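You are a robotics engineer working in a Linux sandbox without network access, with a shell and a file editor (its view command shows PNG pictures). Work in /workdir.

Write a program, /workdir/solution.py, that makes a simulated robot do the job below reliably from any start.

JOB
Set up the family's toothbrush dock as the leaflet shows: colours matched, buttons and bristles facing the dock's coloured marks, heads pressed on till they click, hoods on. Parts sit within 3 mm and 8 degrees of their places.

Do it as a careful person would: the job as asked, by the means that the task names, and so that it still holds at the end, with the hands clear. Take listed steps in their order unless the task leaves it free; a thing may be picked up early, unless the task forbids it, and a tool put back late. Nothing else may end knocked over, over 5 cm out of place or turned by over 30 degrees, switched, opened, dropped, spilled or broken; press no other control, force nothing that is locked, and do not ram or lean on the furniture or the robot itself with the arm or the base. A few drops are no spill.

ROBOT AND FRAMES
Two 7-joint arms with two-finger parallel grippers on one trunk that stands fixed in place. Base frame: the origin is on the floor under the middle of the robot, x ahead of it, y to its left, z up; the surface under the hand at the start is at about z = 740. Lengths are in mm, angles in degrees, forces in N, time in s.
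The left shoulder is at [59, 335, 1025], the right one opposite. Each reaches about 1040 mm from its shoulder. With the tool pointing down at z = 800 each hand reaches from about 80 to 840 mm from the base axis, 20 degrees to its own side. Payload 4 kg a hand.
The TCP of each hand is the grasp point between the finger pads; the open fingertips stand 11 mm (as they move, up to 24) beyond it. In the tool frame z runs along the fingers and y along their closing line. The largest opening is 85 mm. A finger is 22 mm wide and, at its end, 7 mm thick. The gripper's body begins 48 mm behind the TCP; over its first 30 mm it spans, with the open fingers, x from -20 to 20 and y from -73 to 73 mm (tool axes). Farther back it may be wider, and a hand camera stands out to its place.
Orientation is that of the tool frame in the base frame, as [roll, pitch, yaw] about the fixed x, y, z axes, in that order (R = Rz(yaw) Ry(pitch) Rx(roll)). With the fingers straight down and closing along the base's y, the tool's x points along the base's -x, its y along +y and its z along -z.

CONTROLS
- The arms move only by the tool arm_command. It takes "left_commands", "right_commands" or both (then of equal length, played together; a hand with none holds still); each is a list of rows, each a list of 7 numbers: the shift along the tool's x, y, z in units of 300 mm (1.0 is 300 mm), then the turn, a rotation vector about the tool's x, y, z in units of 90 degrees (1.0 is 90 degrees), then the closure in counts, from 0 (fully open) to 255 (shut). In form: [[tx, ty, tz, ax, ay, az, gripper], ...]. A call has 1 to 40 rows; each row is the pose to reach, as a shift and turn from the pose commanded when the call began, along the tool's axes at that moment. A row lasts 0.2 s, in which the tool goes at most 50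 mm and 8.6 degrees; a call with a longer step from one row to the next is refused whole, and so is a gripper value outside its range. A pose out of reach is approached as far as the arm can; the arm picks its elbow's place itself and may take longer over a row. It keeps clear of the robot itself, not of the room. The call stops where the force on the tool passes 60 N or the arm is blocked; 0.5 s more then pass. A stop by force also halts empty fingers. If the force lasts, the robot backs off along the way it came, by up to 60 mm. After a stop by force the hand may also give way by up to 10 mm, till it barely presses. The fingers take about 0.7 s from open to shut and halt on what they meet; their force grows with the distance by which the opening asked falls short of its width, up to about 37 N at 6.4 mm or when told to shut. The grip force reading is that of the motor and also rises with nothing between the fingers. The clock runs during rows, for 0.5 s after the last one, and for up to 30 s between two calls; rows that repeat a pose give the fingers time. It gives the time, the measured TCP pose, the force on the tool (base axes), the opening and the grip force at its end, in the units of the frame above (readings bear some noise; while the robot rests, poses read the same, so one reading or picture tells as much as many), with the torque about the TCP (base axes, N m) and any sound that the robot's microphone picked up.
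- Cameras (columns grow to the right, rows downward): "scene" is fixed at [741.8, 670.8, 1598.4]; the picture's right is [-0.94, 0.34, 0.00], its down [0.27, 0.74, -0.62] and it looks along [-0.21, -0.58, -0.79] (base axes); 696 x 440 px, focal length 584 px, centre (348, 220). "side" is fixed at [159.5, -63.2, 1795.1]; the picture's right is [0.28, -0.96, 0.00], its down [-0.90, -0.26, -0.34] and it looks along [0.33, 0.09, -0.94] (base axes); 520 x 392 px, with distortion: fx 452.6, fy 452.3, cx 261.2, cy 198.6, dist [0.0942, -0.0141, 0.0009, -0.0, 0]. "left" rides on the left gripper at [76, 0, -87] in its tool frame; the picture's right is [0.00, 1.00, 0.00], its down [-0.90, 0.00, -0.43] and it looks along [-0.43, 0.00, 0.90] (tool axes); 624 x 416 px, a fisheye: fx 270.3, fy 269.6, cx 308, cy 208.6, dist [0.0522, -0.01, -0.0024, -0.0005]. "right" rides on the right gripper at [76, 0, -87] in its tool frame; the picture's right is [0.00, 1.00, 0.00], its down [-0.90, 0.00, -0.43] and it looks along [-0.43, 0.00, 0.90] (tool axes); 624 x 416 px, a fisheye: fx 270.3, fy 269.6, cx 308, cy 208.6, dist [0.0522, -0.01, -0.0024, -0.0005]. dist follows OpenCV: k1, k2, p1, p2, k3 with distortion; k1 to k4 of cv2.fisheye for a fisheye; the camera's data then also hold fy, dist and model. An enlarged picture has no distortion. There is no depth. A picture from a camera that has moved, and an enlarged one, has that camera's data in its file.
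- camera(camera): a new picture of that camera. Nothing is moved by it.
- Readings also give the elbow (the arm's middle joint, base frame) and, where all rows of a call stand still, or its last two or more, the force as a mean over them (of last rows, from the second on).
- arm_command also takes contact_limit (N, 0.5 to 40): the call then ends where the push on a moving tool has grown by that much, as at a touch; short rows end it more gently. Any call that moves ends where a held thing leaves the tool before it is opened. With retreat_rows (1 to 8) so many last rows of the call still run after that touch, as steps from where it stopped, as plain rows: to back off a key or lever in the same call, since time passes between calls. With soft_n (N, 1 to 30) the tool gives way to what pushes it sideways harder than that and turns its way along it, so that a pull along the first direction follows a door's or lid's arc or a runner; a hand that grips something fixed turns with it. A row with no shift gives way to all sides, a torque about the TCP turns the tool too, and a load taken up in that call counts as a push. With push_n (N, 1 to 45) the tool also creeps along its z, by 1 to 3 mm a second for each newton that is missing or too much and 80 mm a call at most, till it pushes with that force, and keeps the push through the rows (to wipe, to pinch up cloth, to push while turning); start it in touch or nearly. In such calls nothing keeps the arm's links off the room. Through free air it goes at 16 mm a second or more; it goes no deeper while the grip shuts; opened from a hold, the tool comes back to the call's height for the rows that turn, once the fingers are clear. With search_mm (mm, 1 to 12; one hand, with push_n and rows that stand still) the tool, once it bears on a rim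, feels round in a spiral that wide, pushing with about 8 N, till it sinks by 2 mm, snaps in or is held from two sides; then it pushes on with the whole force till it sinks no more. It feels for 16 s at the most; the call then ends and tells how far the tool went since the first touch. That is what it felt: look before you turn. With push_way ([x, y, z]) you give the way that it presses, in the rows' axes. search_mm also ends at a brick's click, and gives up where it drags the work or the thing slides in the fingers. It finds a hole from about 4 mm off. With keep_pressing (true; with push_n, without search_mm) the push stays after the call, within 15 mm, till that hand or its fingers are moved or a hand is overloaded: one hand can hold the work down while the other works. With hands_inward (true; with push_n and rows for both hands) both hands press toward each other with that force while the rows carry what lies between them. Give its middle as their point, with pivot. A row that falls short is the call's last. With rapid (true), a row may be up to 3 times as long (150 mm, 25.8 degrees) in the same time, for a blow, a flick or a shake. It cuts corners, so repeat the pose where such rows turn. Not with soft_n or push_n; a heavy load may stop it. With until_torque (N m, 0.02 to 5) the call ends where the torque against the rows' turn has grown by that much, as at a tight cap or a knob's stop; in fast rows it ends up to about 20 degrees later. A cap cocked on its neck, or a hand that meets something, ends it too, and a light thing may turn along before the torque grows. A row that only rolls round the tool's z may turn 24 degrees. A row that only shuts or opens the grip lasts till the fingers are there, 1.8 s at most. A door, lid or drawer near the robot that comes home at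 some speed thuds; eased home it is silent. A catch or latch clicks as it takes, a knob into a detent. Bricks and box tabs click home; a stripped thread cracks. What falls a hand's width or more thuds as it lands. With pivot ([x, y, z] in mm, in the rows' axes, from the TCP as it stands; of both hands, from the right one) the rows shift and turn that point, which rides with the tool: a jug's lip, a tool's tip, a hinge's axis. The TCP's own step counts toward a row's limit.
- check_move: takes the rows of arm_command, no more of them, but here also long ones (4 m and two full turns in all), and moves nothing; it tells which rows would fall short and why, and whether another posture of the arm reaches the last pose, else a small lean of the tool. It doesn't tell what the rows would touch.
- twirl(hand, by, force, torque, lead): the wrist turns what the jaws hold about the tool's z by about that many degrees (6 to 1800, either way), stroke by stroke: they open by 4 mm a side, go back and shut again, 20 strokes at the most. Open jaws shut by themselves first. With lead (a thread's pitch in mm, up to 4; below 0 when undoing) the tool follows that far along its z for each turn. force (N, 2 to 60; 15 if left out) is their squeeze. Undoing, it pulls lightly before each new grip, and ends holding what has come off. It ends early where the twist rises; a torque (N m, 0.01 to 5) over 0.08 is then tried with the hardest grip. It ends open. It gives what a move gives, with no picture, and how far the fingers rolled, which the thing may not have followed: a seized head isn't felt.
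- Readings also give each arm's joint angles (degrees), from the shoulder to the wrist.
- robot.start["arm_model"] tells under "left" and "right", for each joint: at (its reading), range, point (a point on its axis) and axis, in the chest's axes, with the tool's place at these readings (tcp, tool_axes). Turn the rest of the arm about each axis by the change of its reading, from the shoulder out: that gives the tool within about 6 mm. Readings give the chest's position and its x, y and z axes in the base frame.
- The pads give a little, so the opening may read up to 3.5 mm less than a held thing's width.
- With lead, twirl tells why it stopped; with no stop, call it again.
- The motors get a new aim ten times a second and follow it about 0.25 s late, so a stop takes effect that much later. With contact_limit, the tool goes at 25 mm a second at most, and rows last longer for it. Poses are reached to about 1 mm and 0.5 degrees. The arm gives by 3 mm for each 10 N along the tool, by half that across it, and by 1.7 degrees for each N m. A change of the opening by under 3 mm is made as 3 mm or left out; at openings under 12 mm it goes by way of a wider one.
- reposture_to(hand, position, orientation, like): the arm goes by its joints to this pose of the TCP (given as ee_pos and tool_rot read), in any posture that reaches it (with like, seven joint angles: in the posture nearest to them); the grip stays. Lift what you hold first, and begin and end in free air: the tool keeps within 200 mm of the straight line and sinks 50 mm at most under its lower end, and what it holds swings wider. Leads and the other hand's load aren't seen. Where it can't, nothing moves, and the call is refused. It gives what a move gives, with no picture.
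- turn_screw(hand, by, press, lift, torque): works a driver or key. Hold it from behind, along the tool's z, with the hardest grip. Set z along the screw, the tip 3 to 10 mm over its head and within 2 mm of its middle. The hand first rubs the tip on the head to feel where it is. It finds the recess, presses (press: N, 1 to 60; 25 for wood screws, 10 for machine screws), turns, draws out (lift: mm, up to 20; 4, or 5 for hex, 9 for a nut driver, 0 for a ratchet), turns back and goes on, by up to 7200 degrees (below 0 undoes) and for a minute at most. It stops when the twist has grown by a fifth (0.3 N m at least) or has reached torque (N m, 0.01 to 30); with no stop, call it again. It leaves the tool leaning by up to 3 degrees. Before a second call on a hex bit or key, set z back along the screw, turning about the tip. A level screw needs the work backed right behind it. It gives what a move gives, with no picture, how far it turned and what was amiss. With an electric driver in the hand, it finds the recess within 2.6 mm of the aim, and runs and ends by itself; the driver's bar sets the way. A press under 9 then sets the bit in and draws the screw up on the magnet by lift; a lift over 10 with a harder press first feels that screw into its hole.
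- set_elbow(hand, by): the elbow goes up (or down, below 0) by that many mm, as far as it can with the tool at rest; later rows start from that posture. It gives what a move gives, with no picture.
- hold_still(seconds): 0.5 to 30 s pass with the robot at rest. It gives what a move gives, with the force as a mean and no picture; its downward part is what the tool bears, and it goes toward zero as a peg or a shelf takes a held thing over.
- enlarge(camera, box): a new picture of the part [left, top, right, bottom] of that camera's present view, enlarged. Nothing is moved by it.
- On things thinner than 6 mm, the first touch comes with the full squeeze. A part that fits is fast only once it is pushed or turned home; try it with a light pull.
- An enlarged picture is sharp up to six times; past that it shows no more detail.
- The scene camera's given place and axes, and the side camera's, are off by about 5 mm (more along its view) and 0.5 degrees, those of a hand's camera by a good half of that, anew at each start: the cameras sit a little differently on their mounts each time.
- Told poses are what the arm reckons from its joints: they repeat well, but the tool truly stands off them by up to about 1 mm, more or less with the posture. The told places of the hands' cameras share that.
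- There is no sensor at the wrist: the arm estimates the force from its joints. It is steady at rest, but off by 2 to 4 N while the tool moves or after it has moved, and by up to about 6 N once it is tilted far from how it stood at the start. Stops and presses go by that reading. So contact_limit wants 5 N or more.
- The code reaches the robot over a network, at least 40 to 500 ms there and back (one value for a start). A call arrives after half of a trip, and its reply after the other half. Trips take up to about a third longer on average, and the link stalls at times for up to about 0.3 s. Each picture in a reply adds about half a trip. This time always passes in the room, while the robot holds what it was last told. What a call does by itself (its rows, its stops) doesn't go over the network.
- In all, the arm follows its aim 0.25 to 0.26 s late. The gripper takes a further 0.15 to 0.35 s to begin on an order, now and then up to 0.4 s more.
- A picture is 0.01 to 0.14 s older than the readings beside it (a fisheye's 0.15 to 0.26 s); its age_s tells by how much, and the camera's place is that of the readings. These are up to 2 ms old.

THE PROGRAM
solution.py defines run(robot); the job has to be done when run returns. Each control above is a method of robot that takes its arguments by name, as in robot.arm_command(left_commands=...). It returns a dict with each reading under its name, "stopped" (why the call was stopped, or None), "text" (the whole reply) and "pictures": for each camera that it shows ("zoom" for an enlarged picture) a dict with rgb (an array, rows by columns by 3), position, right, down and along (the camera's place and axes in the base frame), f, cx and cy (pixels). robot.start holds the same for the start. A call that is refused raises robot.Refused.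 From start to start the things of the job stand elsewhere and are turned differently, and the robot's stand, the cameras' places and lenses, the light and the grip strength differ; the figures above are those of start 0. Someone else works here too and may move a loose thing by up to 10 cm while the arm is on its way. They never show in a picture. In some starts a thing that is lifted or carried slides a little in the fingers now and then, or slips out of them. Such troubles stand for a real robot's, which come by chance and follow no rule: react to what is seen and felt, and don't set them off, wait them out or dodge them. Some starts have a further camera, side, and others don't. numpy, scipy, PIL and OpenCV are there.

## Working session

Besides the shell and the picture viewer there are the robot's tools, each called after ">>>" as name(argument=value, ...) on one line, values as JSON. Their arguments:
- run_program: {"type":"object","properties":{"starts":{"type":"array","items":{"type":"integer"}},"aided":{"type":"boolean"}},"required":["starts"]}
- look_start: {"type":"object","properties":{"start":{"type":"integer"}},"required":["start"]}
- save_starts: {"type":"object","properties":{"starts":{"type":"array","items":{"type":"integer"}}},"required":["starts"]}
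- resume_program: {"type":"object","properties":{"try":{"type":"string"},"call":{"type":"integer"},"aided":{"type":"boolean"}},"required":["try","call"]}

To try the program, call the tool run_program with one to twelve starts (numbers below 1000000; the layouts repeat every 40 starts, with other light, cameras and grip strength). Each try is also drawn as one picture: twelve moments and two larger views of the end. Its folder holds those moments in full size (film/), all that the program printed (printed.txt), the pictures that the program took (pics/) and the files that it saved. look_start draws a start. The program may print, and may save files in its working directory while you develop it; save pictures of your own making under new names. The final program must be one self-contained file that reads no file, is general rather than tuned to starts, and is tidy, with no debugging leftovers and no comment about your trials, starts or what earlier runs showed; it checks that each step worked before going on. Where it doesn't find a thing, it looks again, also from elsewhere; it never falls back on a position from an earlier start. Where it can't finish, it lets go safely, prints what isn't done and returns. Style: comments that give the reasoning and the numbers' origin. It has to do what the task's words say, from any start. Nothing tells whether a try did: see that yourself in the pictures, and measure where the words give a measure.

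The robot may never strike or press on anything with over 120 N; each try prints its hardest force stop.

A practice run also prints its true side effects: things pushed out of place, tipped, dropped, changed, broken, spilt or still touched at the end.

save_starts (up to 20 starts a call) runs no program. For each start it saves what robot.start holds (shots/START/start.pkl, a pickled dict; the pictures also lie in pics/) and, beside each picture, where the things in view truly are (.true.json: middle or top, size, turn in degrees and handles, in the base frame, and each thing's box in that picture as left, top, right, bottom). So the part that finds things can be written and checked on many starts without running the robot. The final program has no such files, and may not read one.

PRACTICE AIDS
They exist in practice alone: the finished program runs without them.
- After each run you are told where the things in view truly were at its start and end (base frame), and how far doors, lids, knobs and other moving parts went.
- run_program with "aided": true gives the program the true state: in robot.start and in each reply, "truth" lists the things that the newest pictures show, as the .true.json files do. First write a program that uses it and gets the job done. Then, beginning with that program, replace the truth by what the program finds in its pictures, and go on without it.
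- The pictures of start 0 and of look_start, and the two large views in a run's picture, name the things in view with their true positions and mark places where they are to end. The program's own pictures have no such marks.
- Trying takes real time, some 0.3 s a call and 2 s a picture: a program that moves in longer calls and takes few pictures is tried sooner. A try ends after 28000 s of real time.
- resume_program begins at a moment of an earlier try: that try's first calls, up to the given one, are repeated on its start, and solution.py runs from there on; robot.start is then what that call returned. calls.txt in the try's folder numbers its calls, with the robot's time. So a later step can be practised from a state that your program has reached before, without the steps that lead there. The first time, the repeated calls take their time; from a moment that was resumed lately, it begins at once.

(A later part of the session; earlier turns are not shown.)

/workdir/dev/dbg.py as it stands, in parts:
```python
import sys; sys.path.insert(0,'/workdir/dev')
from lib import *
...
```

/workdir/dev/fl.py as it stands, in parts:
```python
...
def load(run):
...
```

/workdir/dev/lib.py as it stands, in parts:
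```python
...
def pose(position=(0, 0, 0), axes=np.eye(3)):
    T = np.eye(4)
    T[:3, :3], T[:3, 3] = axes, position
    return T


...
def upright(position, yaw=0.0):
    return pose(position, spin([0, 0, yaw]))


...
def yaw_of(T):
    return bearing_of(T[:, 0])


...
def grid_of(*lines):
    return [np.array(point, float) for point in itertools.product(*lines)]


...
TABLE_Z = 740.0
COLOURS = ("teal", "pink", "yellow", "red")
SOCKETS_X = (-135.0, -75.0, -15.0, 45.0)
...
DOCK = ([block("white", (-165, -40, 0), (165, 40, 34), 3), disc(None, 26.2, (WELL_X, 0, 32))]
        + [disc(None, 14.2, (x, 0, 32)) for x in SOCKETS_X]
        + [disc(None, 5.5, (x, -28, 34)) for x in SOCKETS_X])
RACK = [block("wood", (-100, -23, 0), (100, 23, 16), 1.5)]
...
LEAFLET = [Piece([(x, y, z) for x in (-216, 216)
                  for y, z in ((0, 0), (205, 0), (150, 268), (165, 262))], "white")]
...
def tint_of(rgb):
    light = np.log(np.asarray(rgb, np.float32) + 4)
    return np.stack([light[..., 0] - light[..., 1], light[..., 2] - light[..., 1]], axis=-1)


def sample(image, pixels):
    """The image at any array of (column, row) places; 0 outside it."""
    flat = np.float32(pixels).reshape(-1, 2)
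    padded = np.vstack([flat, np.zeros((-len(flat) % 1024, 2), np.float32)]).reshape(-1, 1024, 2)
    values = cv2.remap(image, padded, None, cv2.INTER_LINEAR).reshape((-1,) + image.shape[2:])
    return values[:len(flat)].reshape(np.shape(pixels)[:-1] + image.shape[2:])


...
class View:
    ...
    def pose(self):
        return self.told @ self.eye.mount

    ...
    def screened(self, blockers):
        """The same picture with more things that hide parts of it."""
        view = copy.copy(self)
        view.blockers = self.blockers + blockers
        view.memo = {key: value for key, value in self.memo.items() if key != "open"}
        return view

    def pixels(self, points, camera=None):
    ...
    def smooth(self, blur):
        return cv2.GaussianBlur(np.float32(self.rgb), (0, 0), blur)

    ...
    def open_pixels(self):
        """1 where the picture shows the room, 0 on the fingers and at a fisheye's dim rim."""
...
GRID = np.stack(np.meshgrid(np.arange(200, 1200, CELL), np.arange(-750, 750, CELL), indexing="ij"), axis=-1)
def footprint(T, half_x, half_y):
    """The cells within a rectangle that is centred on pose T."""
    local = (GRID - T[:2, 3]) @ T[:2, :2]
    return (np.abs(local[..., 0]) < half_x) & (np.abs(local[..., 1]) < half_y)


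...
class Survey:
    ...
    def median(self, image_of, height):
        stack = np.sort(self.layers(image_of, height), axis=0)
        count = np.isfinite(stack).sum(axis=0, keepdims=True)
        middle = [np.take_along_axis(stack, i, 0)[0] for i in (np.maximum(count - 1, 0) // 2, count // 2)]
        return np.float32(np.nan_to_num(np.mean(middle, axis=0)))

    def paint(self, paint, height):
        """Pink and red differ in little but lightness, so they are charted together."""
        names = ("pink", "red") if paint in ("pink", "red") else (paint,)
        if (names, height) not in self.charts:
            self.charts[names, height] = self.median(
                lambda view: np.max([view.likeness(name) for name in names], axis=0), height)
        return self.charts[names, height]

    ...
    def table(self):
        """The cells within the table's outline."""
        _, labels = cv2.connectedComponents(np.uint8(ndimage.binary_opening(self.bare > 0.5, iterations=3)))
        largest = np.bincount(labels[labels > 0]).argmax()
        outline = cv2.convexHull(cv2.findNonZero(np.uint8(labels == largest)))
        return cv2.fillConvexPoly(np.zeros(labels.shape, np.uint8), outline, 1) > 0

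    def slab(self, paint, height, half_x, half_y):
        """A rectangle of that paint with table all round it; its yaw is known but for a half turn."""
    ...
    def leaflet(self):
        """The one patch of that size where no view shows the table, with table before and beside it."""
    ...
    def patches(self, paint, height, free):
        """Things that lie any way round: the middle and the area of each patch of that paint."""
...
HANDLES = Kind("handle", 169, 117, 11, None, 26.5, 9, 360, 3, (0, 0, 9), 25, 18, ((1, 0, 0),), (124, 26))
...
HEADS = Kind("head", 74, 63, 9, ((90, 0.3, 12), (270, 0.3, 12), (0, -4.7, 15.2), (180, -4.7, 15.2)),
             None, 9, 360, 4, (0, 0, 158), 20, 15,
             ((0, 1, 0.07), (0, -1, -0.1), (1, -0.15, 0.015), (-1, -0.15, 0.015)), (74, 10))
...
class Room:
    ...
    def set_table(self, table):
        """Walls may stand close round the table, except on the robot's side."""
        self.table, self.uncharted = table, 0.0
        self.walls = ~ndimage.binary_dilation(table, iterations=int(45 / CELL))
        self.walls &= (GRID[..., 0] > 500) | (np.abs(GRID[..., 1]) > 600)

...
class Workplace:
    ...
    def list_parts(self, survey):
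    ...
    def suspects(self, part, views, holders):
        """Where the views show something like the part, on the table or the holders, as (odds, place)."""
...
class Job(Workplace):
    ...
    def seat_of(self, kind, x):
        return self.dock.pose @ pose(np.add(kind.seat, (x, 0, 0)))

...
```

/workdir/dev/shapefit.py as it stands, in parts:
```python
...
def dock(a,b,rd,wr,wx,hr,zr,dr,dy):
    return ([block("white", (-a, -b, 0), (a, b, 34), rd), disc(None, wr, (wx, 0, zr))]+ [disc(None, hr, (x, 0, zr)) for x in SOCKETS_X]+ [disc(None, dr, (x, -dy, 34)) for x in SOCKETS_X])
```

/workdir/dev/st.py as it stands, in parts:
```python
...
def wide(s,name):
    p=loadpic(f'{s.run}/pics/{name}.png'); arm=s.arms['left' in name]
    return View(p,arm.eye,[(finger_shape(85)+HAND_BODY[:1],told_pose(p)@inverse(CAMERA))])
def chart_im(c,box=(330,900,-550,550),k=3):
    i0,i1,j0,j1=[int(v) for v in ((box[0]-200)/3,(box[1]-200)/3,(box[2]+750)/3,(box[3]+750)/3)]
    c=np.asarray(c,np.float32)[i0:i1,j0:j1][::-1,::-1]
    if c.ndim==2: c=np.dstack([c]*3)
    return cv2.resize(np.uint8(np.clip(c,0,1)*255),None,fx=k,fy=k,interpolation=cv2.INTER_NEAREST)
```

View /workdir/runs/030_start23/film.png

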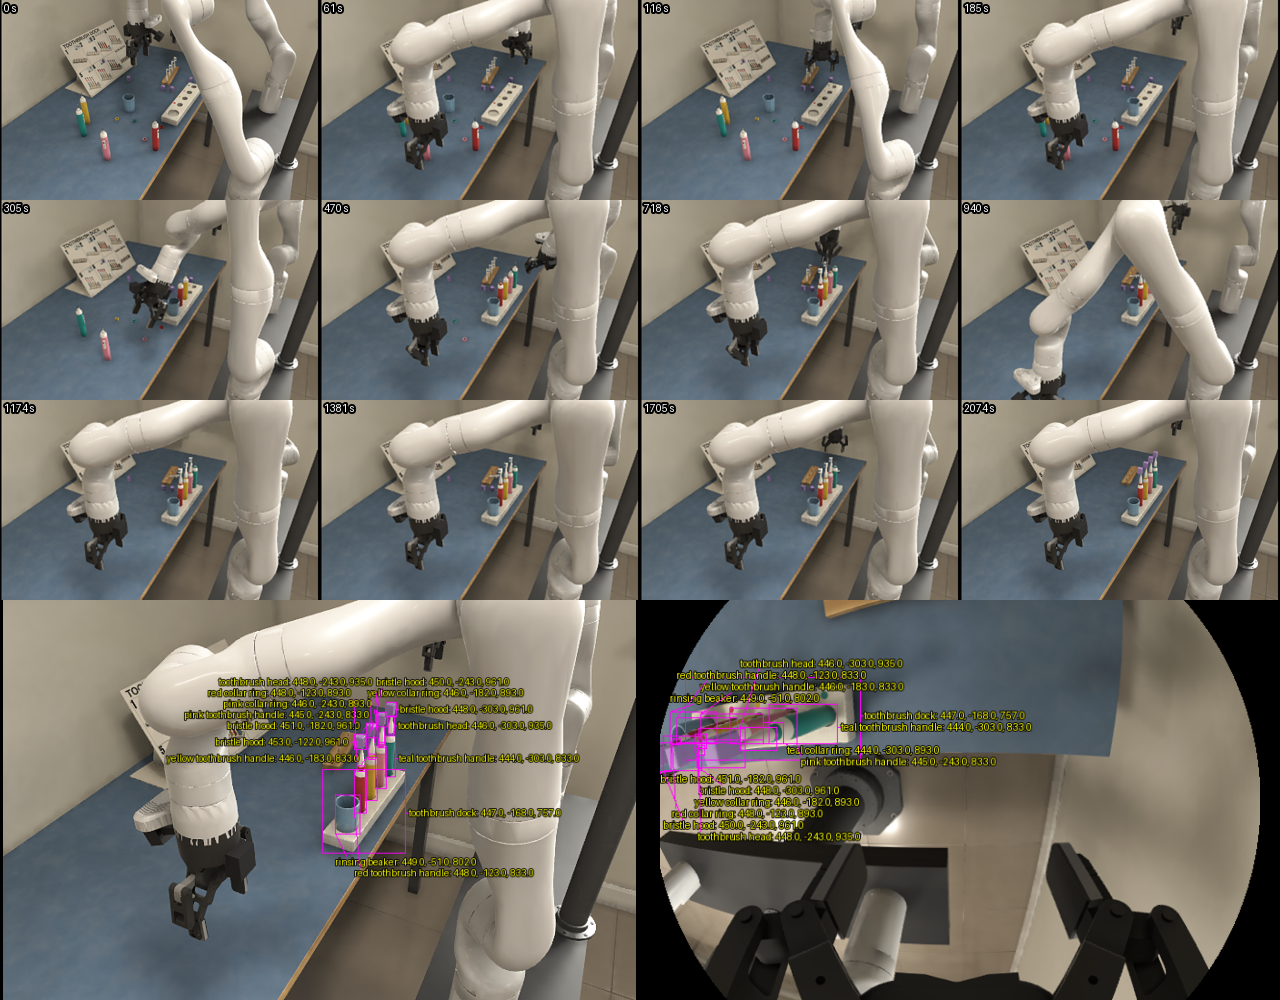

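```bash
cd /workdir; ls runs/030_start23 runs/030_start23/film; ls runs/030_start23/pics | wc -l; ls runs/030_start23/pics | head -5; head -5 runs/030_start23/calls.txt | cut -c1-250; cat runs/030_start23/printed.txt; cat mont.py; cat dev/st.py; cat dev/debug.py | head -120
```

```text
runs/030_start23:
calls.txt
film
film.png
pics
printed.txt
solution.py

runs/030_start23/film:
00_0s.png
01_61s.png
02_116s.png
03_185s.png
04_305s.png
05_470s.png
06_718s.png
07_940s.png
08_1174s.png
09_1381s.png
10_1705s.png
11_2074s.png
570
000_left.json
000_left.png
000_right.json
000_right.png
000_scene.json
1 6.0 s arm_command
2 10.1 s arm_command
3 10.2 s check_move
4 16.0 s arm_command
5 19.9 s arm_command
Setback: the head slipped out of the fingers.
Setback: the head is nowhere to be seen.
Setback: the head is nowhere to be seen.
Setback: the head is nowhere to be seen.
Setback: the head is nowhere to be seen.
The dock is set up.
import sys
from PIL import Image, ImageDraw
def mont(files,out,cols=2,scale=1.0,label=True):
    ims=[Image.open(f).convert('RGB') for f in files]
    ims=[i.resize((int(i.width*scale),int(i.height*scale)),Image.LANCZOS) for i in ims]
    w=max(i.width for i in ims);h=max(i.height for i in ims)
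    rows=(len(ims)+cols-1)//cols
    M=Image.new('RGB',(w*cols,h*rows))
    for k,i in enumerate(ims):
        if label: ImageDraw.Draw(i).text((3,3),'/'.join(files[k].split('/')[-3::2]),fill=(255,255,0))
        M.paste(i,((k%cols)*w,(k//cols)*h))
    M.save(out)
if __name__=='__main__':
    mont(sys.argv[4:],sys.argv[1],int(sys.argv[2]),float(sys.argv[3]))
"""offline job from a run's state"""
from dbg import *
import types
def fake(run,n):
    run=glob.glob(f'/workdir/runs/{run}*')[0]
    f=max(s for s in glob.glob(run+'/state*.pkl') if int(s[-8:-4])<=n); d=pickle.load(open(f,'rb'))
    st=pickle.load(open(glob.glob('/workdir/shots/*/start.pkl')[0],'rb'))
    s=Job(types.SimpleNamespace(start=st,Refused=KeyError))
    for a, v in zip(s.arms, d['arms']): a.eye.mount, a.eye.table_tint, a.shift, a.commanded, a.asked_opening = v
    s.room.set_table(np.unpackbits(d['table'])[:GRID[..., 0].size].reshape(GRID.shape[:2]) > 0); s.colours = d['colours']
    s.dock, s.rack, s.leaflet = [Body(nm, sh, v[0]) for nm, sh, v in zip(('dock','rack','leaflet'),(DOCK, RACK, LEAFLET), d['fixed'])]
    s.parts = []
    for k, c, T, more in d['parts']:
        s.parts.append(Part(STEPS[k], c, T)); vars(s.parts[-1]).update(more)
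    s.room.bodies = [s.dock, s.leaflet, s.rack, *s.parts]; s.run=run
    return s
def wide(s,name):
    p=loadpic(f'{s.run}/pics/{name}.png'); arm=s.arms['left' in name]
    return View(p,arm.eye,[(finger_shape(85)+HAND_BODY[:1],told_pose(p)@inverse(CAMERA))])
def chart_im(c,box=(330,900,-550,550),k=3):
    i0,i1,j0,j1=[int(v) for v in ((box[0]-200)/3,(box[1]-200)/3,(box[2]+750)/3,(box[3]+750)/3)]
    c=np.asarray(c,np.float32)[i0:i1,j0:j1][::-1,::-1]
    if c.ndim==2: c=np.dstack([c]*3)
    return cv2.resize(np.uint8(np.clip(c,0,1)*255),None,fx=k,fy=k,interpolation=cv2.INTER_NEAREST)
# ======== debug hooks (dev builds only) ========
import pickle, time, traceback, os
np.set_printoptions(precision=1, suppress=True, linewidth=220)
_LOG = open('log.txt', 'w'); _N = [0]; _T0 = time.time(); _CALLS = [0]; _LAST = [None]; _SEEN = {}
def log(*a): print(*a, file=_LOG, flush=True)
def _s(T): return '(%.1f %.1f %.1f y%.1f l%.1f)' % (*T[:3, 3], bearing_of(T[:, 2]) if 30 < lean_of(T) < 150 else yaw_of(T), lean_of(T))
def _t(T): return '(%.1f %.1f %.1f az%.0f t%.0f)' % (*T[:3, 3], *attitude(T))
def _draw(view, shape, T, blockers, label):
    l = Outline(shape, T, view, blockers, count=150); k = 400 / max(view.rgb.shape[:2])
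    im = np.zeros((400, 400, 3), np.uint8); r = cv2.resize(view.rgb, None, fx=k, fy=k, interpolation=cv2.INTER_AREA); im[:r.shape[0], :r.shape[1]] = r[:400, :400]
    if len(l.points):
        w = max(0.5 * l.scale, 2.5); m, q = l.edges(view, w)
        for p, mm, qq in zip(l.pixels, m, q):
            cv2.circle(im, tuple(np.int32(np.round(((p + .5) * k - .5) * 16))), 12, (0, 255, 0) if qq > 0.4 and abs(mm) < 0.6 * w else (255, 0, 0), -1, cv2.LINE_AA, 4)
    cv2.putText(im, label, (3, 393), 0, 0.45, (255, 255, 0), 1, cv2.LINE_AA)
    return im
_fit = fit
_sh = lambda s: [(p.corners, p.paint, p.facing) for p in s]
def fit(shape, guess, views, spread, blockers=(), **k):
    r = _fit(shape, guess, views, spread, blockers, **k); _N[0] += 1
    who = [f.name for f in traceback.extract_stack() if not f.name.startswith('<') and f.name not in ('fit_at_rest', 'g', 'likeliest')][-2]
    log(f'    fit{_N[0]} {who} {_s(guess)}>{_s(r.pose)} s={r.support:.2f} e={r.evidence:.0f}')
    for i, v in enumerate(views[-3:]):
        cv2.imwrite(f'f{_N[0]:03d}_{i}.jpg', _draw(v, shape, r.pose, blockers, f'{_N[0]} {who} {r.support:.2f}')[..., ::-1], [1, 80])
    pickle.dump(dict(who=who, shape=_sh(shape), guess=guess, pose=r.pose, support=r.support, spread=spread, k={a: b for a, b in k.items() if a != 'eye'},
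                     blockers=[(_sh(s), T) for s, T in blockers if len(s) < 6],
                     views=[dict(n=v.n, told=v.told, mount=v.eye.mount, tint=v.eye.table_tint, blockers=[(_sh(s), T) for s, T in v.blockers]) for v in views]), _PK); _PK.flush()
    return r
_PK = open('fits.pkl', 'wb')
_vi = View.__init__
def _vinit(self, picture, *a, **k):
    _vi(self, picture, *a, **k); self.n = tuple(picture['position']) + (picture['f'], picture['cx'], picture['cy'])
View.__init__ = _vinit
def _wrap(cls, name, before=None, after=None):
    f = getattr(cls, name)
    def g(self, *a, **k):
        if before:
            t = before(self, *a, **k)
            if t: log(t)
        r = f(self, *a, **k)
        if after:
            t = after(self, r, *a, **k)
            if t: log(t)
        return r
    setattr(cls, name, g)
def _after_move(s, r, path, *a, **k):
    who = [f.name for f in traceback.extract_stack() if f.name not in ('g', 'go', 'feel', 'travel', '_after_move', '_dropping', 'ease')][-1]
    e = (s.pose[:3, 3] - path[-1][:3, 3]) if len(path) else ''
    return f'      #{_CALLS[0]} {s.side[0]} {who} {_t(s.pose)} e{e} w{s.opening} F{s.force} J{s.joints.round().astype(int)}' + (f' STOP {r["stopped"].split(": ")[-1][:40]}' if r['stopped'] else '') + (f' HEARD {r["heard"]}' if r.get('heard') else '')
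def _dump(s):
    d = dict(arms=[(a.eye.mount, a.eye.table_tint, a.shift, a.commanded, a.asked_opening) for a in s.arms], table=np.packbits(s.room.table), colours=s.colours,
             fixed=[(b.pose, b.lost) for b in (s.dock, s.rack, s.leaflet)],
             parts=[(STEPS.index(p.kind), p.colour, p.pose, {k: v for k, v in vars(p).items() if isinstance(v, (bool, float, int, type(None), np.floating)) and k != 'colour'}) for p in s.parts])
    pickle.dump(d, open(f'state{_CALLS[0]:04d}.pkl', 'wb'))
def _restore(s, d):
    for a, v in zip(s.arms, d['arms']): a.eye.mount, a.eye.table_tint, a.shift, _, a.asked_opening = v
    s.room.set_table(np.unpackbits(d['table'])[:GRID[..., 0].size].reshape(GRID.shape[:2]) > 0); s.colours = d['colours']
    s.dock, s.rack, s.leaflet = [Body(n, sh, v[0]) for n, sh, v in zip(('dock', 'rack', 'leaflet'), (DOCK, RACK, LEAFLET), d['fixed'])]
    s.dock.lost, s.rack.lost = d['fixed'][0][1], d['fixed'][1][1]
    s.parts = []
    for k, c, T, more in d['parts']:
        s.parts.append(Part(STEPS[k], c, T)); vars(s.parts[-1]).update(more)
    s.room.bodies = [s.dock, s.leaflet, s.rack, *s.parts]
_wrap(Arm, 'move', after=_after_move)
_wrap(Arm, 'raise_elbow', before=lambda s: abs(s.joints[2]) > 25 and f'      elbow {s.side} J{s.joints.round().astype(int)}')
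_wrap(Arm, 'can_follow', after=lambda s, r, *a: None if r else f'   check failed {s.side}: {_LAST[0]["text"].split("fall short")[-1][:12]} {_LAST[0]["text"].split("(",1)[-1][:130]}')
_wrap(Job, 'advance', before=lambda s: _dump(s) if s.colours and not any(a.load for a in s.arms) else None)
_wrap(Job, 'fill', before=lambda s, k, x: f'FILL {k.name} {x} call {_CALLS[0]} real {time.time()-_T0:.0f}')
_wrap(Job, 'find', before=lambda s, b: f'FIND {b} {_s(b.pose)} call {_CALLS[0]} real {time.time()-_T0:.0f}', after=lambda s, r, b: f'  FOUND {b} lost={b.lost} {_s(b.pose)}')
_wrap(Job, 'suspects', after=lambda s, r, *a: f'  suspects {[(round(float(o),2), p.round().tolist()) for o, p in r]} lost: {[str(b) for b in s.room.bodies if b.lost]}')
_wrap(Job, 'turn_in_place', before=lambda s, p, a: f'  TURN {p} {p.socket} by {a:.1f} call {_CALLS[0]}')
_wrap(Job, 'take', before=lambda s, p: f'  TAKE {p.part} {_s(p.part.pose)} {p.arm.side} face {np.array(p.face)} tilt {p.tilt} open {p.opening} cost {p.cost:.1f} goal {_s(p.goal)}')
_wrap(Job, 'calibrate', after=lambda s, r, a, d: f'  MOUNT {a.side} {len(r)} views {a.eye.mount[:3,3]} {10 * spin_vector(a.eye.mount[:3,:3])} dock {_s(s.dock.pose)}')
_wrap(Job, 'put', before=lambda s, a, x, g: f'  PUT call {_CALLS[0]}')
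_wrap(Job, 'check', before=lambda s, p: f'CHECK {p} {p.socket} call {_CALLS[0]}')
_wrap(Job, 'see_on_seat', after=lambda s, r, p: f'   off {None if r is None else round(r, 1)} {_s(inverse(s.seat_of(p.kind, p.socket)) @ p.pose)}')
_wrap(Job, 'fetch', before=lambda s, p, t: f'  DRAG {p} lost={p.lost} n{len(t)} {t.mean(0)} {np.ptp(t, axis=0)} call {_CALLS[0]}')
_wrap(Job, 'set_down', before=lambda s, a, g: f'  SETDOWN {_s(g)} call {_CALLS[0]}')
for _n in 'measure_socket', 'measure_stack': _wrap(Job, _n, after=lambda s, r, *a: f'   seat {_s(r)}')
_wrap(Job, 'take_stock', after=lambda s, r, *a: 'PARTS ' + '; '.join(f'{p} {p.pose[:2,3].round().astype(int)}' + ' LOST' * p.lost for p in s.parts) + f' dock {_s(s.dock.pose)}')
_adv = Job.advance
def _advance(s):
    try: return _adv(s)
    except (ValueError, IndexError, cv2.error): log('!! ERROR', traceback.format_exc()); raise
Job.advance = _advance
_si = Setback.__init__
def _sinit(self, *a): _si(self, *a); log('!! SETBACK', *a, 'call', _CALLS[0])
Setback.__init__ = _sinit
_HELD = {}
def _truth(tr, r):
    things = tr['things'] if isinstance(tr, dict) else tr
    out = []; skip = None
    for arm in (_JOB[0].arms if _JOB else []):
        if arm.load and arm.side + '_ee_pos' in r:
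            T = pose(r[arm.side + '_ee_pos'], Rotation.from_euler('xyz', r[arm.side + '_tool_rot'], degrees=True).as_matrix())
            mid = apply(T @ arm.held, arm.load.corners); mid = (mid.min(0) + mid.max(0)) / 2
            same = [t for t in things if arm.load.kind.name in t['name'] and 'centre' in t and 'rack' not in t['name'] and np.linalg.norm(t['centre'] - mid) < 25]
            if same:
                skip = t = min(same, key=lambda t: np.linalg.norm(t['centre'] - mid)); loc = apply(inverse(T), t['centre'])
                key = arm.side, id(arm.load), arm.load.gripped_at, arm.load.pose.tobytes(); old = _HELD.setdefault(key, loc)
                if np.linalg.norm(loc - old) > 2.2:
                    _HELD[key] = loc; log(f'!! SLID {arm.load} by {T[:3,:3] @ (loc - old)} tool {loc - old} t{t["tilt"]} call {_CALLS[0]}')
    for t in things:
        if t is skip: continue
        c = np.array(t.get('centre', t.get('top', [0, 0, 0]))); key = (*c, t.get('yaw') or 0, t.get('tilt') or 0); old = _SEEN.setdefault(t['name'], [])
        if not any(np.abs(np.subtract(o[:3], c)).max() < 2.5 and abs(wrap(o[3] - key[3])) < 3 and abs(o[4] - key[4]) < 3 for o in old):
            old.append(key); out.append(f"{t['name'].replace('toothbrush ', '').replace('collar ', '')} {c.astype(int)} y{key[3]:.0f} t{key[4]}")
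    if out: log('        truth', '; '.join(out))
class _Proxy:
    def __init__(s, r): s._r = r; s.start = r.start; s.Refused = r.Refused
    def __getattr__(s, n):
        def call(**k):
            _CALLS[0] += 1
            try: r = getattr(s._r, n)(**k)
            except Exception as e: log('!! REFUSED', n, e); _LAST[0] = dict(text=str(e)); raise
            _LAST[0] = r
            if r.get('truth'): _truth(r['truth'], r)
            return r
        return call
_RESUME = None; _HOOK = None; _JOB = []
```

```bash
cd /workdir && awk '$4=="camera"||$4=="enlarge"{print $1,$2,$4}' runs/030_start23/calls.txt | awk '$2>700 && $2<1750' | tr '\n' ';' | sed 's/camera/c/g;s/enlarge/e/g' | cut -c1-3000; echo; ls runs/030_start23/pics/*.png | xargs -n1 basename | sed 's/.png//' | tr '\n' ' ' | cut -c1000-3200
```

```text
378 701.1 e;380 703.6 e;381 703.7 e;402 730.5 e;407 741.8 e;410 745.9 e;416 762.5 e;418 765.0 e;419 765.1 e;438 789.3 e;443 801.2 e;446 805.3 e;453 813.8 c;456 817.1 c;459 820.5 c;462 825.1 e;465 828.5 e;468 831.7 e;471 848.2 c;474 852.1 c;477 855.2 c;480 858.5 c;485 865.3 c;488 869.2 c;491 872.3 c;494 875.8 c;499 886.4 e;502 889.9 e;505 893.4 e;508 909.8 e;511 912.8 e;514 916.7 e;519 939.8 e;522 943.1 e;525 946.2 e;530 970.0 e;533 979.5 c;536 982.8 c;539 986.2 c;542 990.3 e;545 993.7 e;548 996.6 e;551 1013.1 c;554 1017.0 c;557 1020.1 c;560 1023.6 c;565 1030.4 c;568 1034.3 c;571 1037.4 c;574 1040.7 c;579 1051.9 e;582 1055.4 e;585 1058.9 e;588 1075.5 e;591 1078.5 e;594 1082.5 e;597 1099.0 e;602 1115.3 e;605 1118.6 e;608 1121.7 e;613 1144.3 c;616 1147.6 c;619 1150.9 c;622 1155.0 e;625 1158.4 e;628 1161.5 e;631 1178.7 c;634 1182.6 c;637 1185.7 c;640 1189.2 c;645 1195.9 c;648 1199.8 c;651 1202.9 c;654 1206.2 c;659 1217.3 e;662 1220.8 e;665 1224.3 e;668 1240.9 e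;671 1243.9 e;674 1247.9 e;679 1270.3 e;682 1273.6 e;685 1286.0 e;688 1289.2 e;691 1293.4 e;695 1315.5 c;698 1318.8 c;701 1322.1 c;704 1326.2 e;707 1329.7 e;710 1332.9 e;713 1349.1 c;716 1353.0 c;719 1356.1 c;722 1359.6 c;727 1366.5 c;730 1370.3 c;733 1373.4 c;736 1376.9 c;741 1388.6 e;744 1392.1 e;747 1395.7 e;750 1411.3 e;753 1414.3 e;756 1418.2 e;759 1432.3 e;764 1449.0 e;767 1452.3 e;770 1456.5 e;774 1479.2 c;777 1482.5 c;780 1485.8 c;783 1490.0 e;786 1493.4 e;789 1496.5 e;792 1512.5 c;795 1516.4 c;798 1519.5 c;801 1523.0 c;806 1530.3 c;809 1534.2 c;812 1537.3 c;815 1540.6 c;820 1550.0 e;823 1553.5 e;826 1556.7 e;830 1572.8 e;833 1576.3 e;836 1579.7 e;839 1593.4 e;842 1596.3 e;845 1599.9 e;850 1620.2 e;853 1623.4 e;856 1627.5 e;871 1666.4 c;874 1670.0 c;877 1673.3 c;881 1682.5 e;884 1686.6 e;887 1690.1 e;891 1711.4 e;894 1715.6 e;900 1731.5 e;909 1743.1 e;912 1746.3 e;

oom 286_zoom 292_zoom 295_zoom 296_zoom 305_zoom 309_zoom 313_zoom 319_zoom 321_zoom 322_zoom 332_zoom 336_zoom 339_zoom 346_zoom 348_zoom 349_zoom 358_zoom 362_zoom 365_zoom 369_zoom 372_zoom 376_zoom 379_zoom 385_zoom 388_zoom 389_zoom 408_zoom 414_zoom 417_zoom 423_zoom 425_zoom 426_zoom 448_zoom 453_zoom 456_zoom 463_zoom 465_zoom 466_zoom 485_zoom 491_zoom 494_zoom 501_right 504_right 507_right 510_zoom 513_zoom 516_zoom 520_right 523_right 526_right 529_right 534_left 537_left 540_left 543_left 548_zoom 552_zoom 555_zoom 558_zoom 561_zoom 564_zoom 570_zoom 573_zoom 576_zoom 581_zoom 584_right 587_right 590_right 594_zoom 597_zoom 600_zoom 603_right 606_right 609_right 612_right 617_left 620_left 623_left 626_left 632_zoom 635_zoom 638_zoom 641_zoom 644_zoom 647_zoom 650_zoom 656_zoom 659_zoom 662_zoom 667_right 670_right 673_right 676_zoom 679_zoom 682_zoom 686_right 689_right 692_right 695_right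 700_left 703_left 706_left 709_left 714_zoom 717_zoom 720_zoom 724_zoom 727_zoom 730_zoom 735_zoom 738_zoom 741_zoom 744_zoom 747_zoom 752_right 755_right 758_right 761_zoom 764_zoom 767_zoom 770_right 773_right 776_right 779_right 784_left 787_left 790_left 793_left 799_zoom 802_zoom 805_zoom 808_zoom 811_zoom 814_zoom 817_zoom 822_zoom 825_zoom 829_zoom 833_right 836_right 839_right 842_zoom 845_zoom 848_zoom 851_right 854_right 857_right 860_right 865_left 869_left 872_left 875_left 880_zoom 883_zoom 886_zoom 890_zoom 893_zoom 896_zoom 899_zoom 902_zoom 905_zoom 911_zoom 914_zoom 917_zoom 932_right 935_right 938_right 942_zoom 945_zoom 948_zoom 953_zoom 956_zoom 962_zoom 971_zoom 974_zoom 977_zoom 983_zoom 993_zoom 996_zoom 
```

```bash
cd /workdir && p=runs/030_start23/pics; python3 mont.py /tmp/m.png 3 0.7 $p/{501_right,504_right,507_right,510_zoom,513_zoom,516_zoom}.png; python3 mont.py /tmp/m2.png 4 0.5 $p/{548,552,555,558,561,564,570,573,576,899,902,905,911,914,917,942}_zoom.png
```

```text
(no output)
```

View /tmp/m.png

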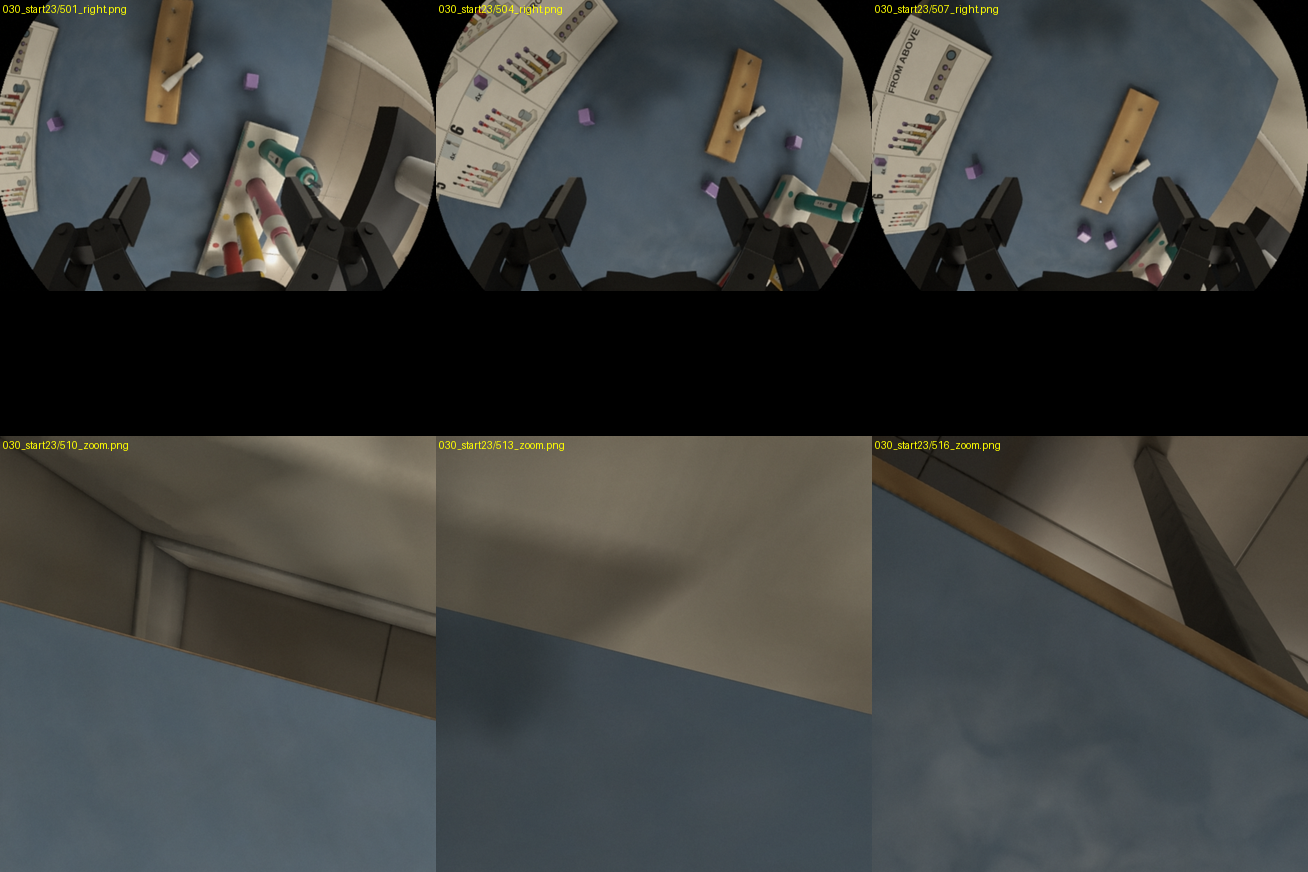

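View /tmp/m2.png

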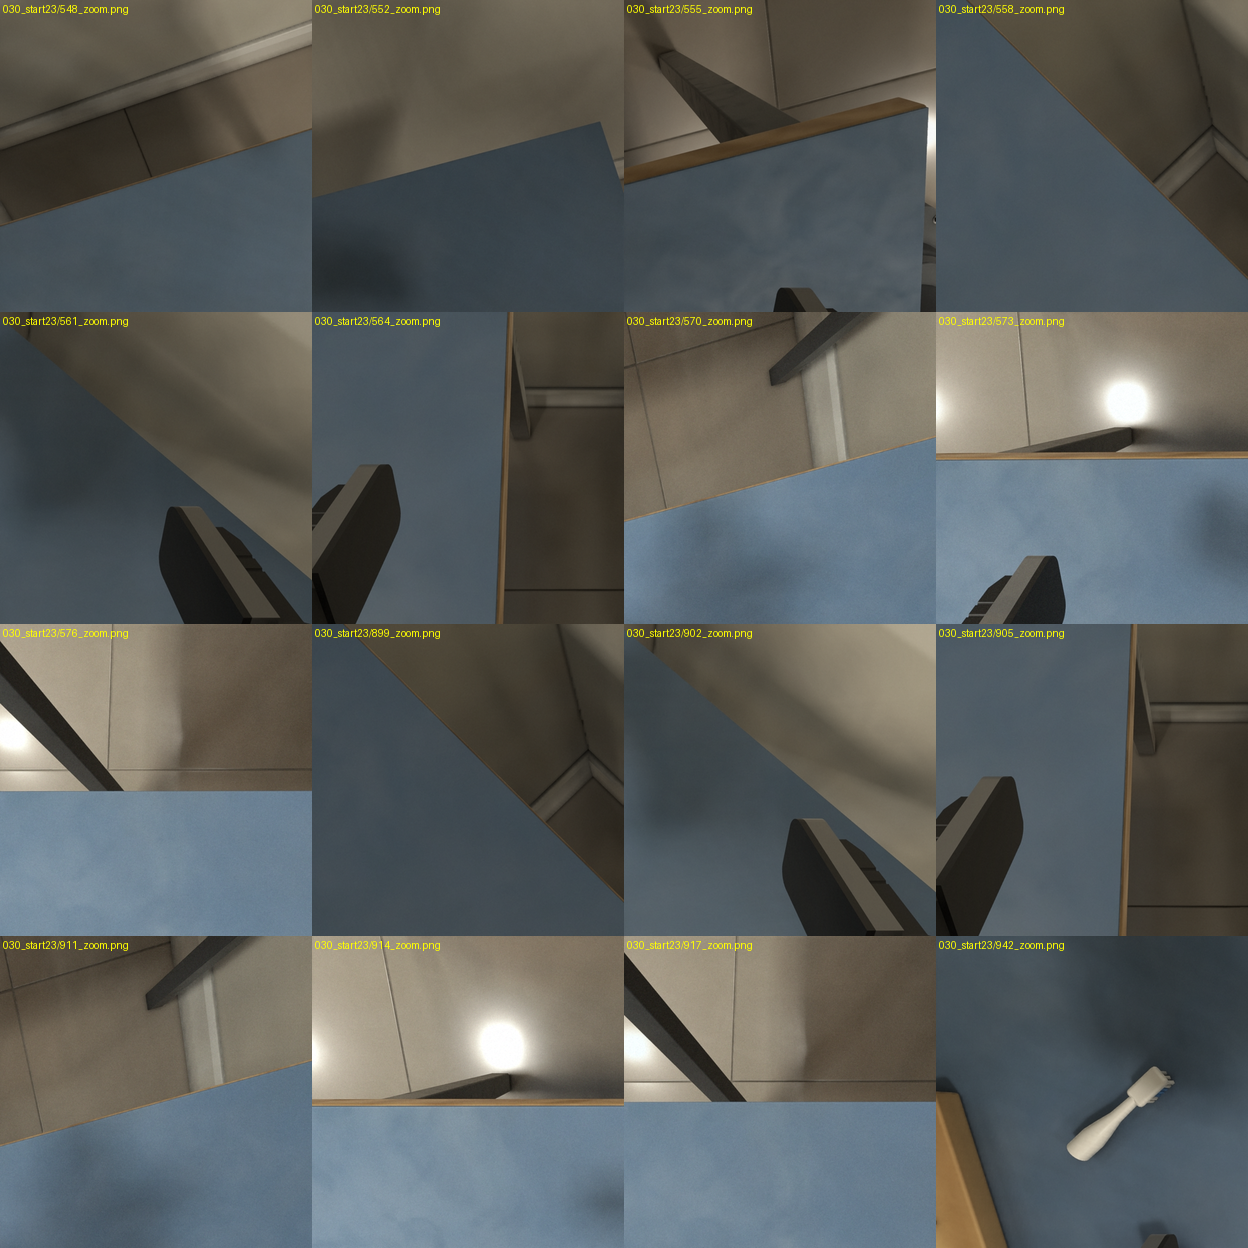

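```bash
cd /workdir && cat dev/dbg.py | head -30; ls runs/030_start23/pics/*_{left,right}.png | xargs -n1 basename | sed 's/.png//' | sort -n | head -12 | tr '\n' ' '
cat > dev/off.py <<'EOF'
"""offline job from a clean run's survey pictures"""
from st import *
def stock(run):
    run=glob.glob(f'/workdir/runs/{run}*')[0]
    st=pickle.load(open(glob.glob('/workdir/shots/*/start.pkl')[0],'rb'))
    s=Job(types.SimpleNamespace(start=st,Refused=KeyError)); s.run=run
    names=sorted((f.split('/')[-1][:-4] for f in glob.glob(run+'/pics/*_left.png')+glob.glob(run+'/pics/*_right.png')),key=lambda n:int(n.split('_')[0]))
    s.names=[n for n in names if not n.startswith('000')]
    views=[wide(s,n) for n in s.names[:8]]
    for arm in s.arms:
        mine=[v for v in views if v.eye is arm.eye]
        middle = np.array(grid_of(range(380, 700, 10), range(-400, 400, 10), [TABLE_Z]))
        arm.eye.table_tint = np.median(np.vstack([tint_of(sample(view.smooth(1), at)[sample(view.open_pixels(), at) > 0.99]) for view, at in ((view, view.pixels(middle)) for view in mine)]), axis=0)
    survey=Survey(views)
    found = survey.slab("white", 34, 165, 40), survey.slab("wood", 16, 100, 23), survey.leaflet()
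    s.dock, s.rack, s.leaflet = map(Body, ("dock", "rack", "leaflet"), (DOCK, RACK, LEAFLET), found)
    s.room.set_table(survey.table()); s.list_parts(survey); s.first=survey
    s.colours=dict(zip(SOCKETS_X,COLOURS))
    return s
EOF
cat > /tmp/t.py <<'EOF'
import sys; sys.path.insert(0,'/workdir/dev')
from off import *
s=stock('030_start23')
print(s.dock.pose[:3,3],yaw_of(s.dock.pose),s.rack.pose[:3,3],yaw_of(s.rack.pose))
for p in s.parts:
    if p.kind in (HANDLES,):
        x=SOCKETS_X[COLOURS.index(p.colour)]; p.pose=s.seat_of(HANDLES,x)
heads=[p for p in s.parts if p.kind is HEADS]
for h in heads: h.lost=True
h=heads[0]; h.pose=upright((600,-340,800))
known=[(o.shape,o.pose) for o in s.room.bodies if not o.lost and o is not s.rack]
ims=[]
for names in (['501_right','504_right','507_right'],['520_right','523_right','526_right','529_right','534_left','537_left','540_left','543_left']):
    views=[wide(s,n).screened(known) for n in names]
    print([(round(float(o),2),p.round().tolist()) for o,p in s.suspects(h,views,[s.rack])])
    floor = np.full(GRID.shape[:2], TABLE_Z); floor[footprint(s.rack.pose,100,23)]+=16
    sv=Survey(views,floor)
    free = ndimage.binary_erosion(s.room.table, iterations=6)
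    print([(m.round().tolist(),round(a)) for m,a in sv.patches('white',5,free) if a>10])
    ims.append(np.hstack([chart_im(np.dstack([sv.paint('white',z),sv.paint('white',z),np.maximum(sv.paint('white',z),0.4*free)]),box=(330,900,-700,-100),k=2) for z in (5,25,45)]))
cv2.imwrite('/tmp/m.png',np.vstack(ims)[...,::-1])
EOF
python3 /tmp/t.py
```

```text
import sys; sys.path.insert(0,'/workdir/dev')
from lib import *
import json,pickle,time,glob
np.set_printoptions(precision=2,suppress=True,linewidth=200)
def loadpic(f):
    p=json.load(open(f.replace('.png','.json'))); p['rgb']=cv2.imread(f)[...,::-1].copy(); return p
def draw(view,items,blockers=(),crop=False,size=None,label=None):
    im=view.rgb.copy(); allp=[]
    k=1
    lines=[Outline(s,T,view,blockers,count=200) for s,T in items]
    pts=np.vstack([l.pixels for l in lines]); off=np.zeros(2)
    if crop and len(pts):
        c=(pts.min(0)+pts.max(0))/2; h=np.ptp(pts,axis=0).max()*0.6+8; off=c-h; k=(size or 400)/(2*h)
        im=cv2.warpAffine(im,np.float32([[k,0,-off[0]*k],[0,k,-off[1]*k]]),(size or 400,size or 400),flags=cv2.INTER_CUBIC)
    elif size:
        k=size/max(im.shape[:2]); im=cv2.warpAffine(cv2.GaussianBlur(im,(0,0),0.6),np.float32([[k,0,0],[0,k,0]]),(size,size))
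    for l in lines:
        if not len(l.points): continue
        w=max(0.5*l.scale,2.5); m,q=l.edges(view,w)
        for p,mm,qq in zip(l.pixels,m,q):
            cv2.circle(im,tuple(np.int32(np.round((p-off)*k*16))),12,(0,255,0) if qq>0.4 and abs(mm)<0.6*w else (255,0,0),-1,cv2.LINE_AA,4)
    if label: cv2.putText(im,label,(3,13),0,0.42,(255,255,0),1,cv2.LINE_AA)
    return im
def sheet(ims,cols,out='/tmp/m.png'):
    h=max(i.shape[0] for i in ims); w=max(i.shape[1] for i in ims); n=-(-len(ims)//cols)
    S=np.zeros((n*h,cols*w,3),np.uint8)
    for k,i in enumerate(ims): S[k//cols*h:k//cols*h+i.shape[0],k%cols*w:k%cols*w+i.shape[1]]=i
    cv2.imwrite(out,S[...,::-1])
def show(T): return '(%.2f %.2f %.2f yaw %.1f lean %.1f)'%(*T[:3,3],yaw_of(T),lean_of(T))
000_left 000_right 008_right 012_right 015_right 019_right 024_left 027_left 031_left 034_left 501_right 504_right [ 446. -168.  740.] 89.99999999999999 [ 620. -396.  740.] 98.00000000000001
[(0.91, [602.0, -302.0, 756.0]), (0.77, [638.0, -345.0, 740.0]), (0.7, [588.0, -380.0, 740.0]), (0.69, [647.0, -405.0, 740.0])]
[([588.0, -380.0], 1262), ([602.0, -302.0], 318), ([581.0, -344.0], 25), ([629.0, -512.0], 94), ([635.0, -324.0], 21), ([638.0, -345.0], 34), ([641.0, -366.0], 21), ([644.0, -387.0], 20), ([647.0, -405.0], 34), ([650.0, -429.0], 23), ([653.0, -449.0], 27), ([656.0, -471.0], 33), ([659.0, -488.0], 43)]
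[(0.91, [634.0, -327.0, 740.0]), (0.7, [650.0, -429.0, 740.0]), (0.66, [647.0, -497.0, 740.0]), (0.4, [402.0, -418.0, 740.0])]
[([402.0, -418.0], 27), ([567.0, 621.0], 27), ([592.0, -389.0], 1885), ([600.0, -297.0], 10), ([634.0, -327.0], 287), ([647.0, -497.0], 331), ([650.0, -429.0], 36), ([764.0, 624.0], 55), ([938.0, 625.0], 501)]
```

View /tmp/m.png

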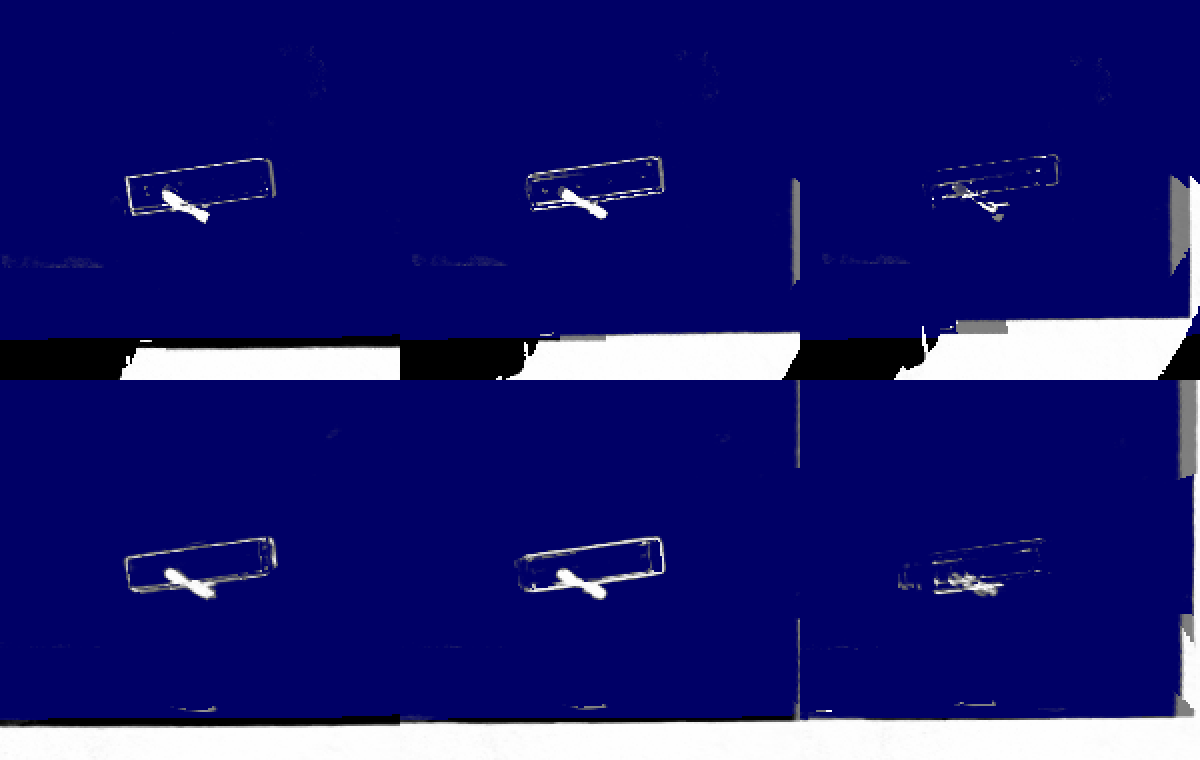

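```bash
cd /workdir && p=runs/030_start23/pics; python3 mont.py /tmp/m.png 4 0.5 $p/{453,456,463,485,491,494,581,650,735,738,880,883}_zoom.png; python3 mont.py /tmp/m2.png 3 0.7 $p/{520_right,523_right,534_left,932_right,935_right,938_right}.png; sed -n '436,453p;856,881p' runs/030_start23/calls.txt | tr '\n' ';'
```

```text
436 786.1 s check_move;437 789.3 s arm_command;438 789.3 s enlarge;439 789.7 s check_move;440 789.8 s check_move;441 797.0 s arm_command;442 801.1 s arm_command;443 801.2 s enlarge;444 803.4 s arm_command;445 805.2 s arm_command;446 805.3 s enlarge;447 807.5 s arm_command;448 808.9 s arm_command;449 809.0 s check_move;450 810.6 s arm_command;451 811.2 s check_move;452 813.8 s arm_command;453 813.8 s camera;856 1627.5 s enlarge;857 1643.5 s arm_command;858 1644.3 s set_elbow;859 1644.4 s check_move;860 1644.5 s check_move;861 1647.8 s arm_command;862 1650.4 s arm_command;863 1652.1 s arm_command;864 1652.2 s check_move;865 1656.3 s arm_command;866 1659.6 s arm_command;867 1661.3 s arm_command;868 1662.9 s arm_command;869 1663.4 s check_move;870 1666.4 s arm_command;871 1666.4 s camera;872 1667.0 s check_move;873 1669.9 s arm_command;874 1670.0 s camera;875 1670.5 s check_move;876 1673.3 s arm_command;877 1673.3 s camera;878 1674.1 s check_move;879 1680.9 s arm_command;880 1682.4 s arm_command;881 1682.5 s enlarge;
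```

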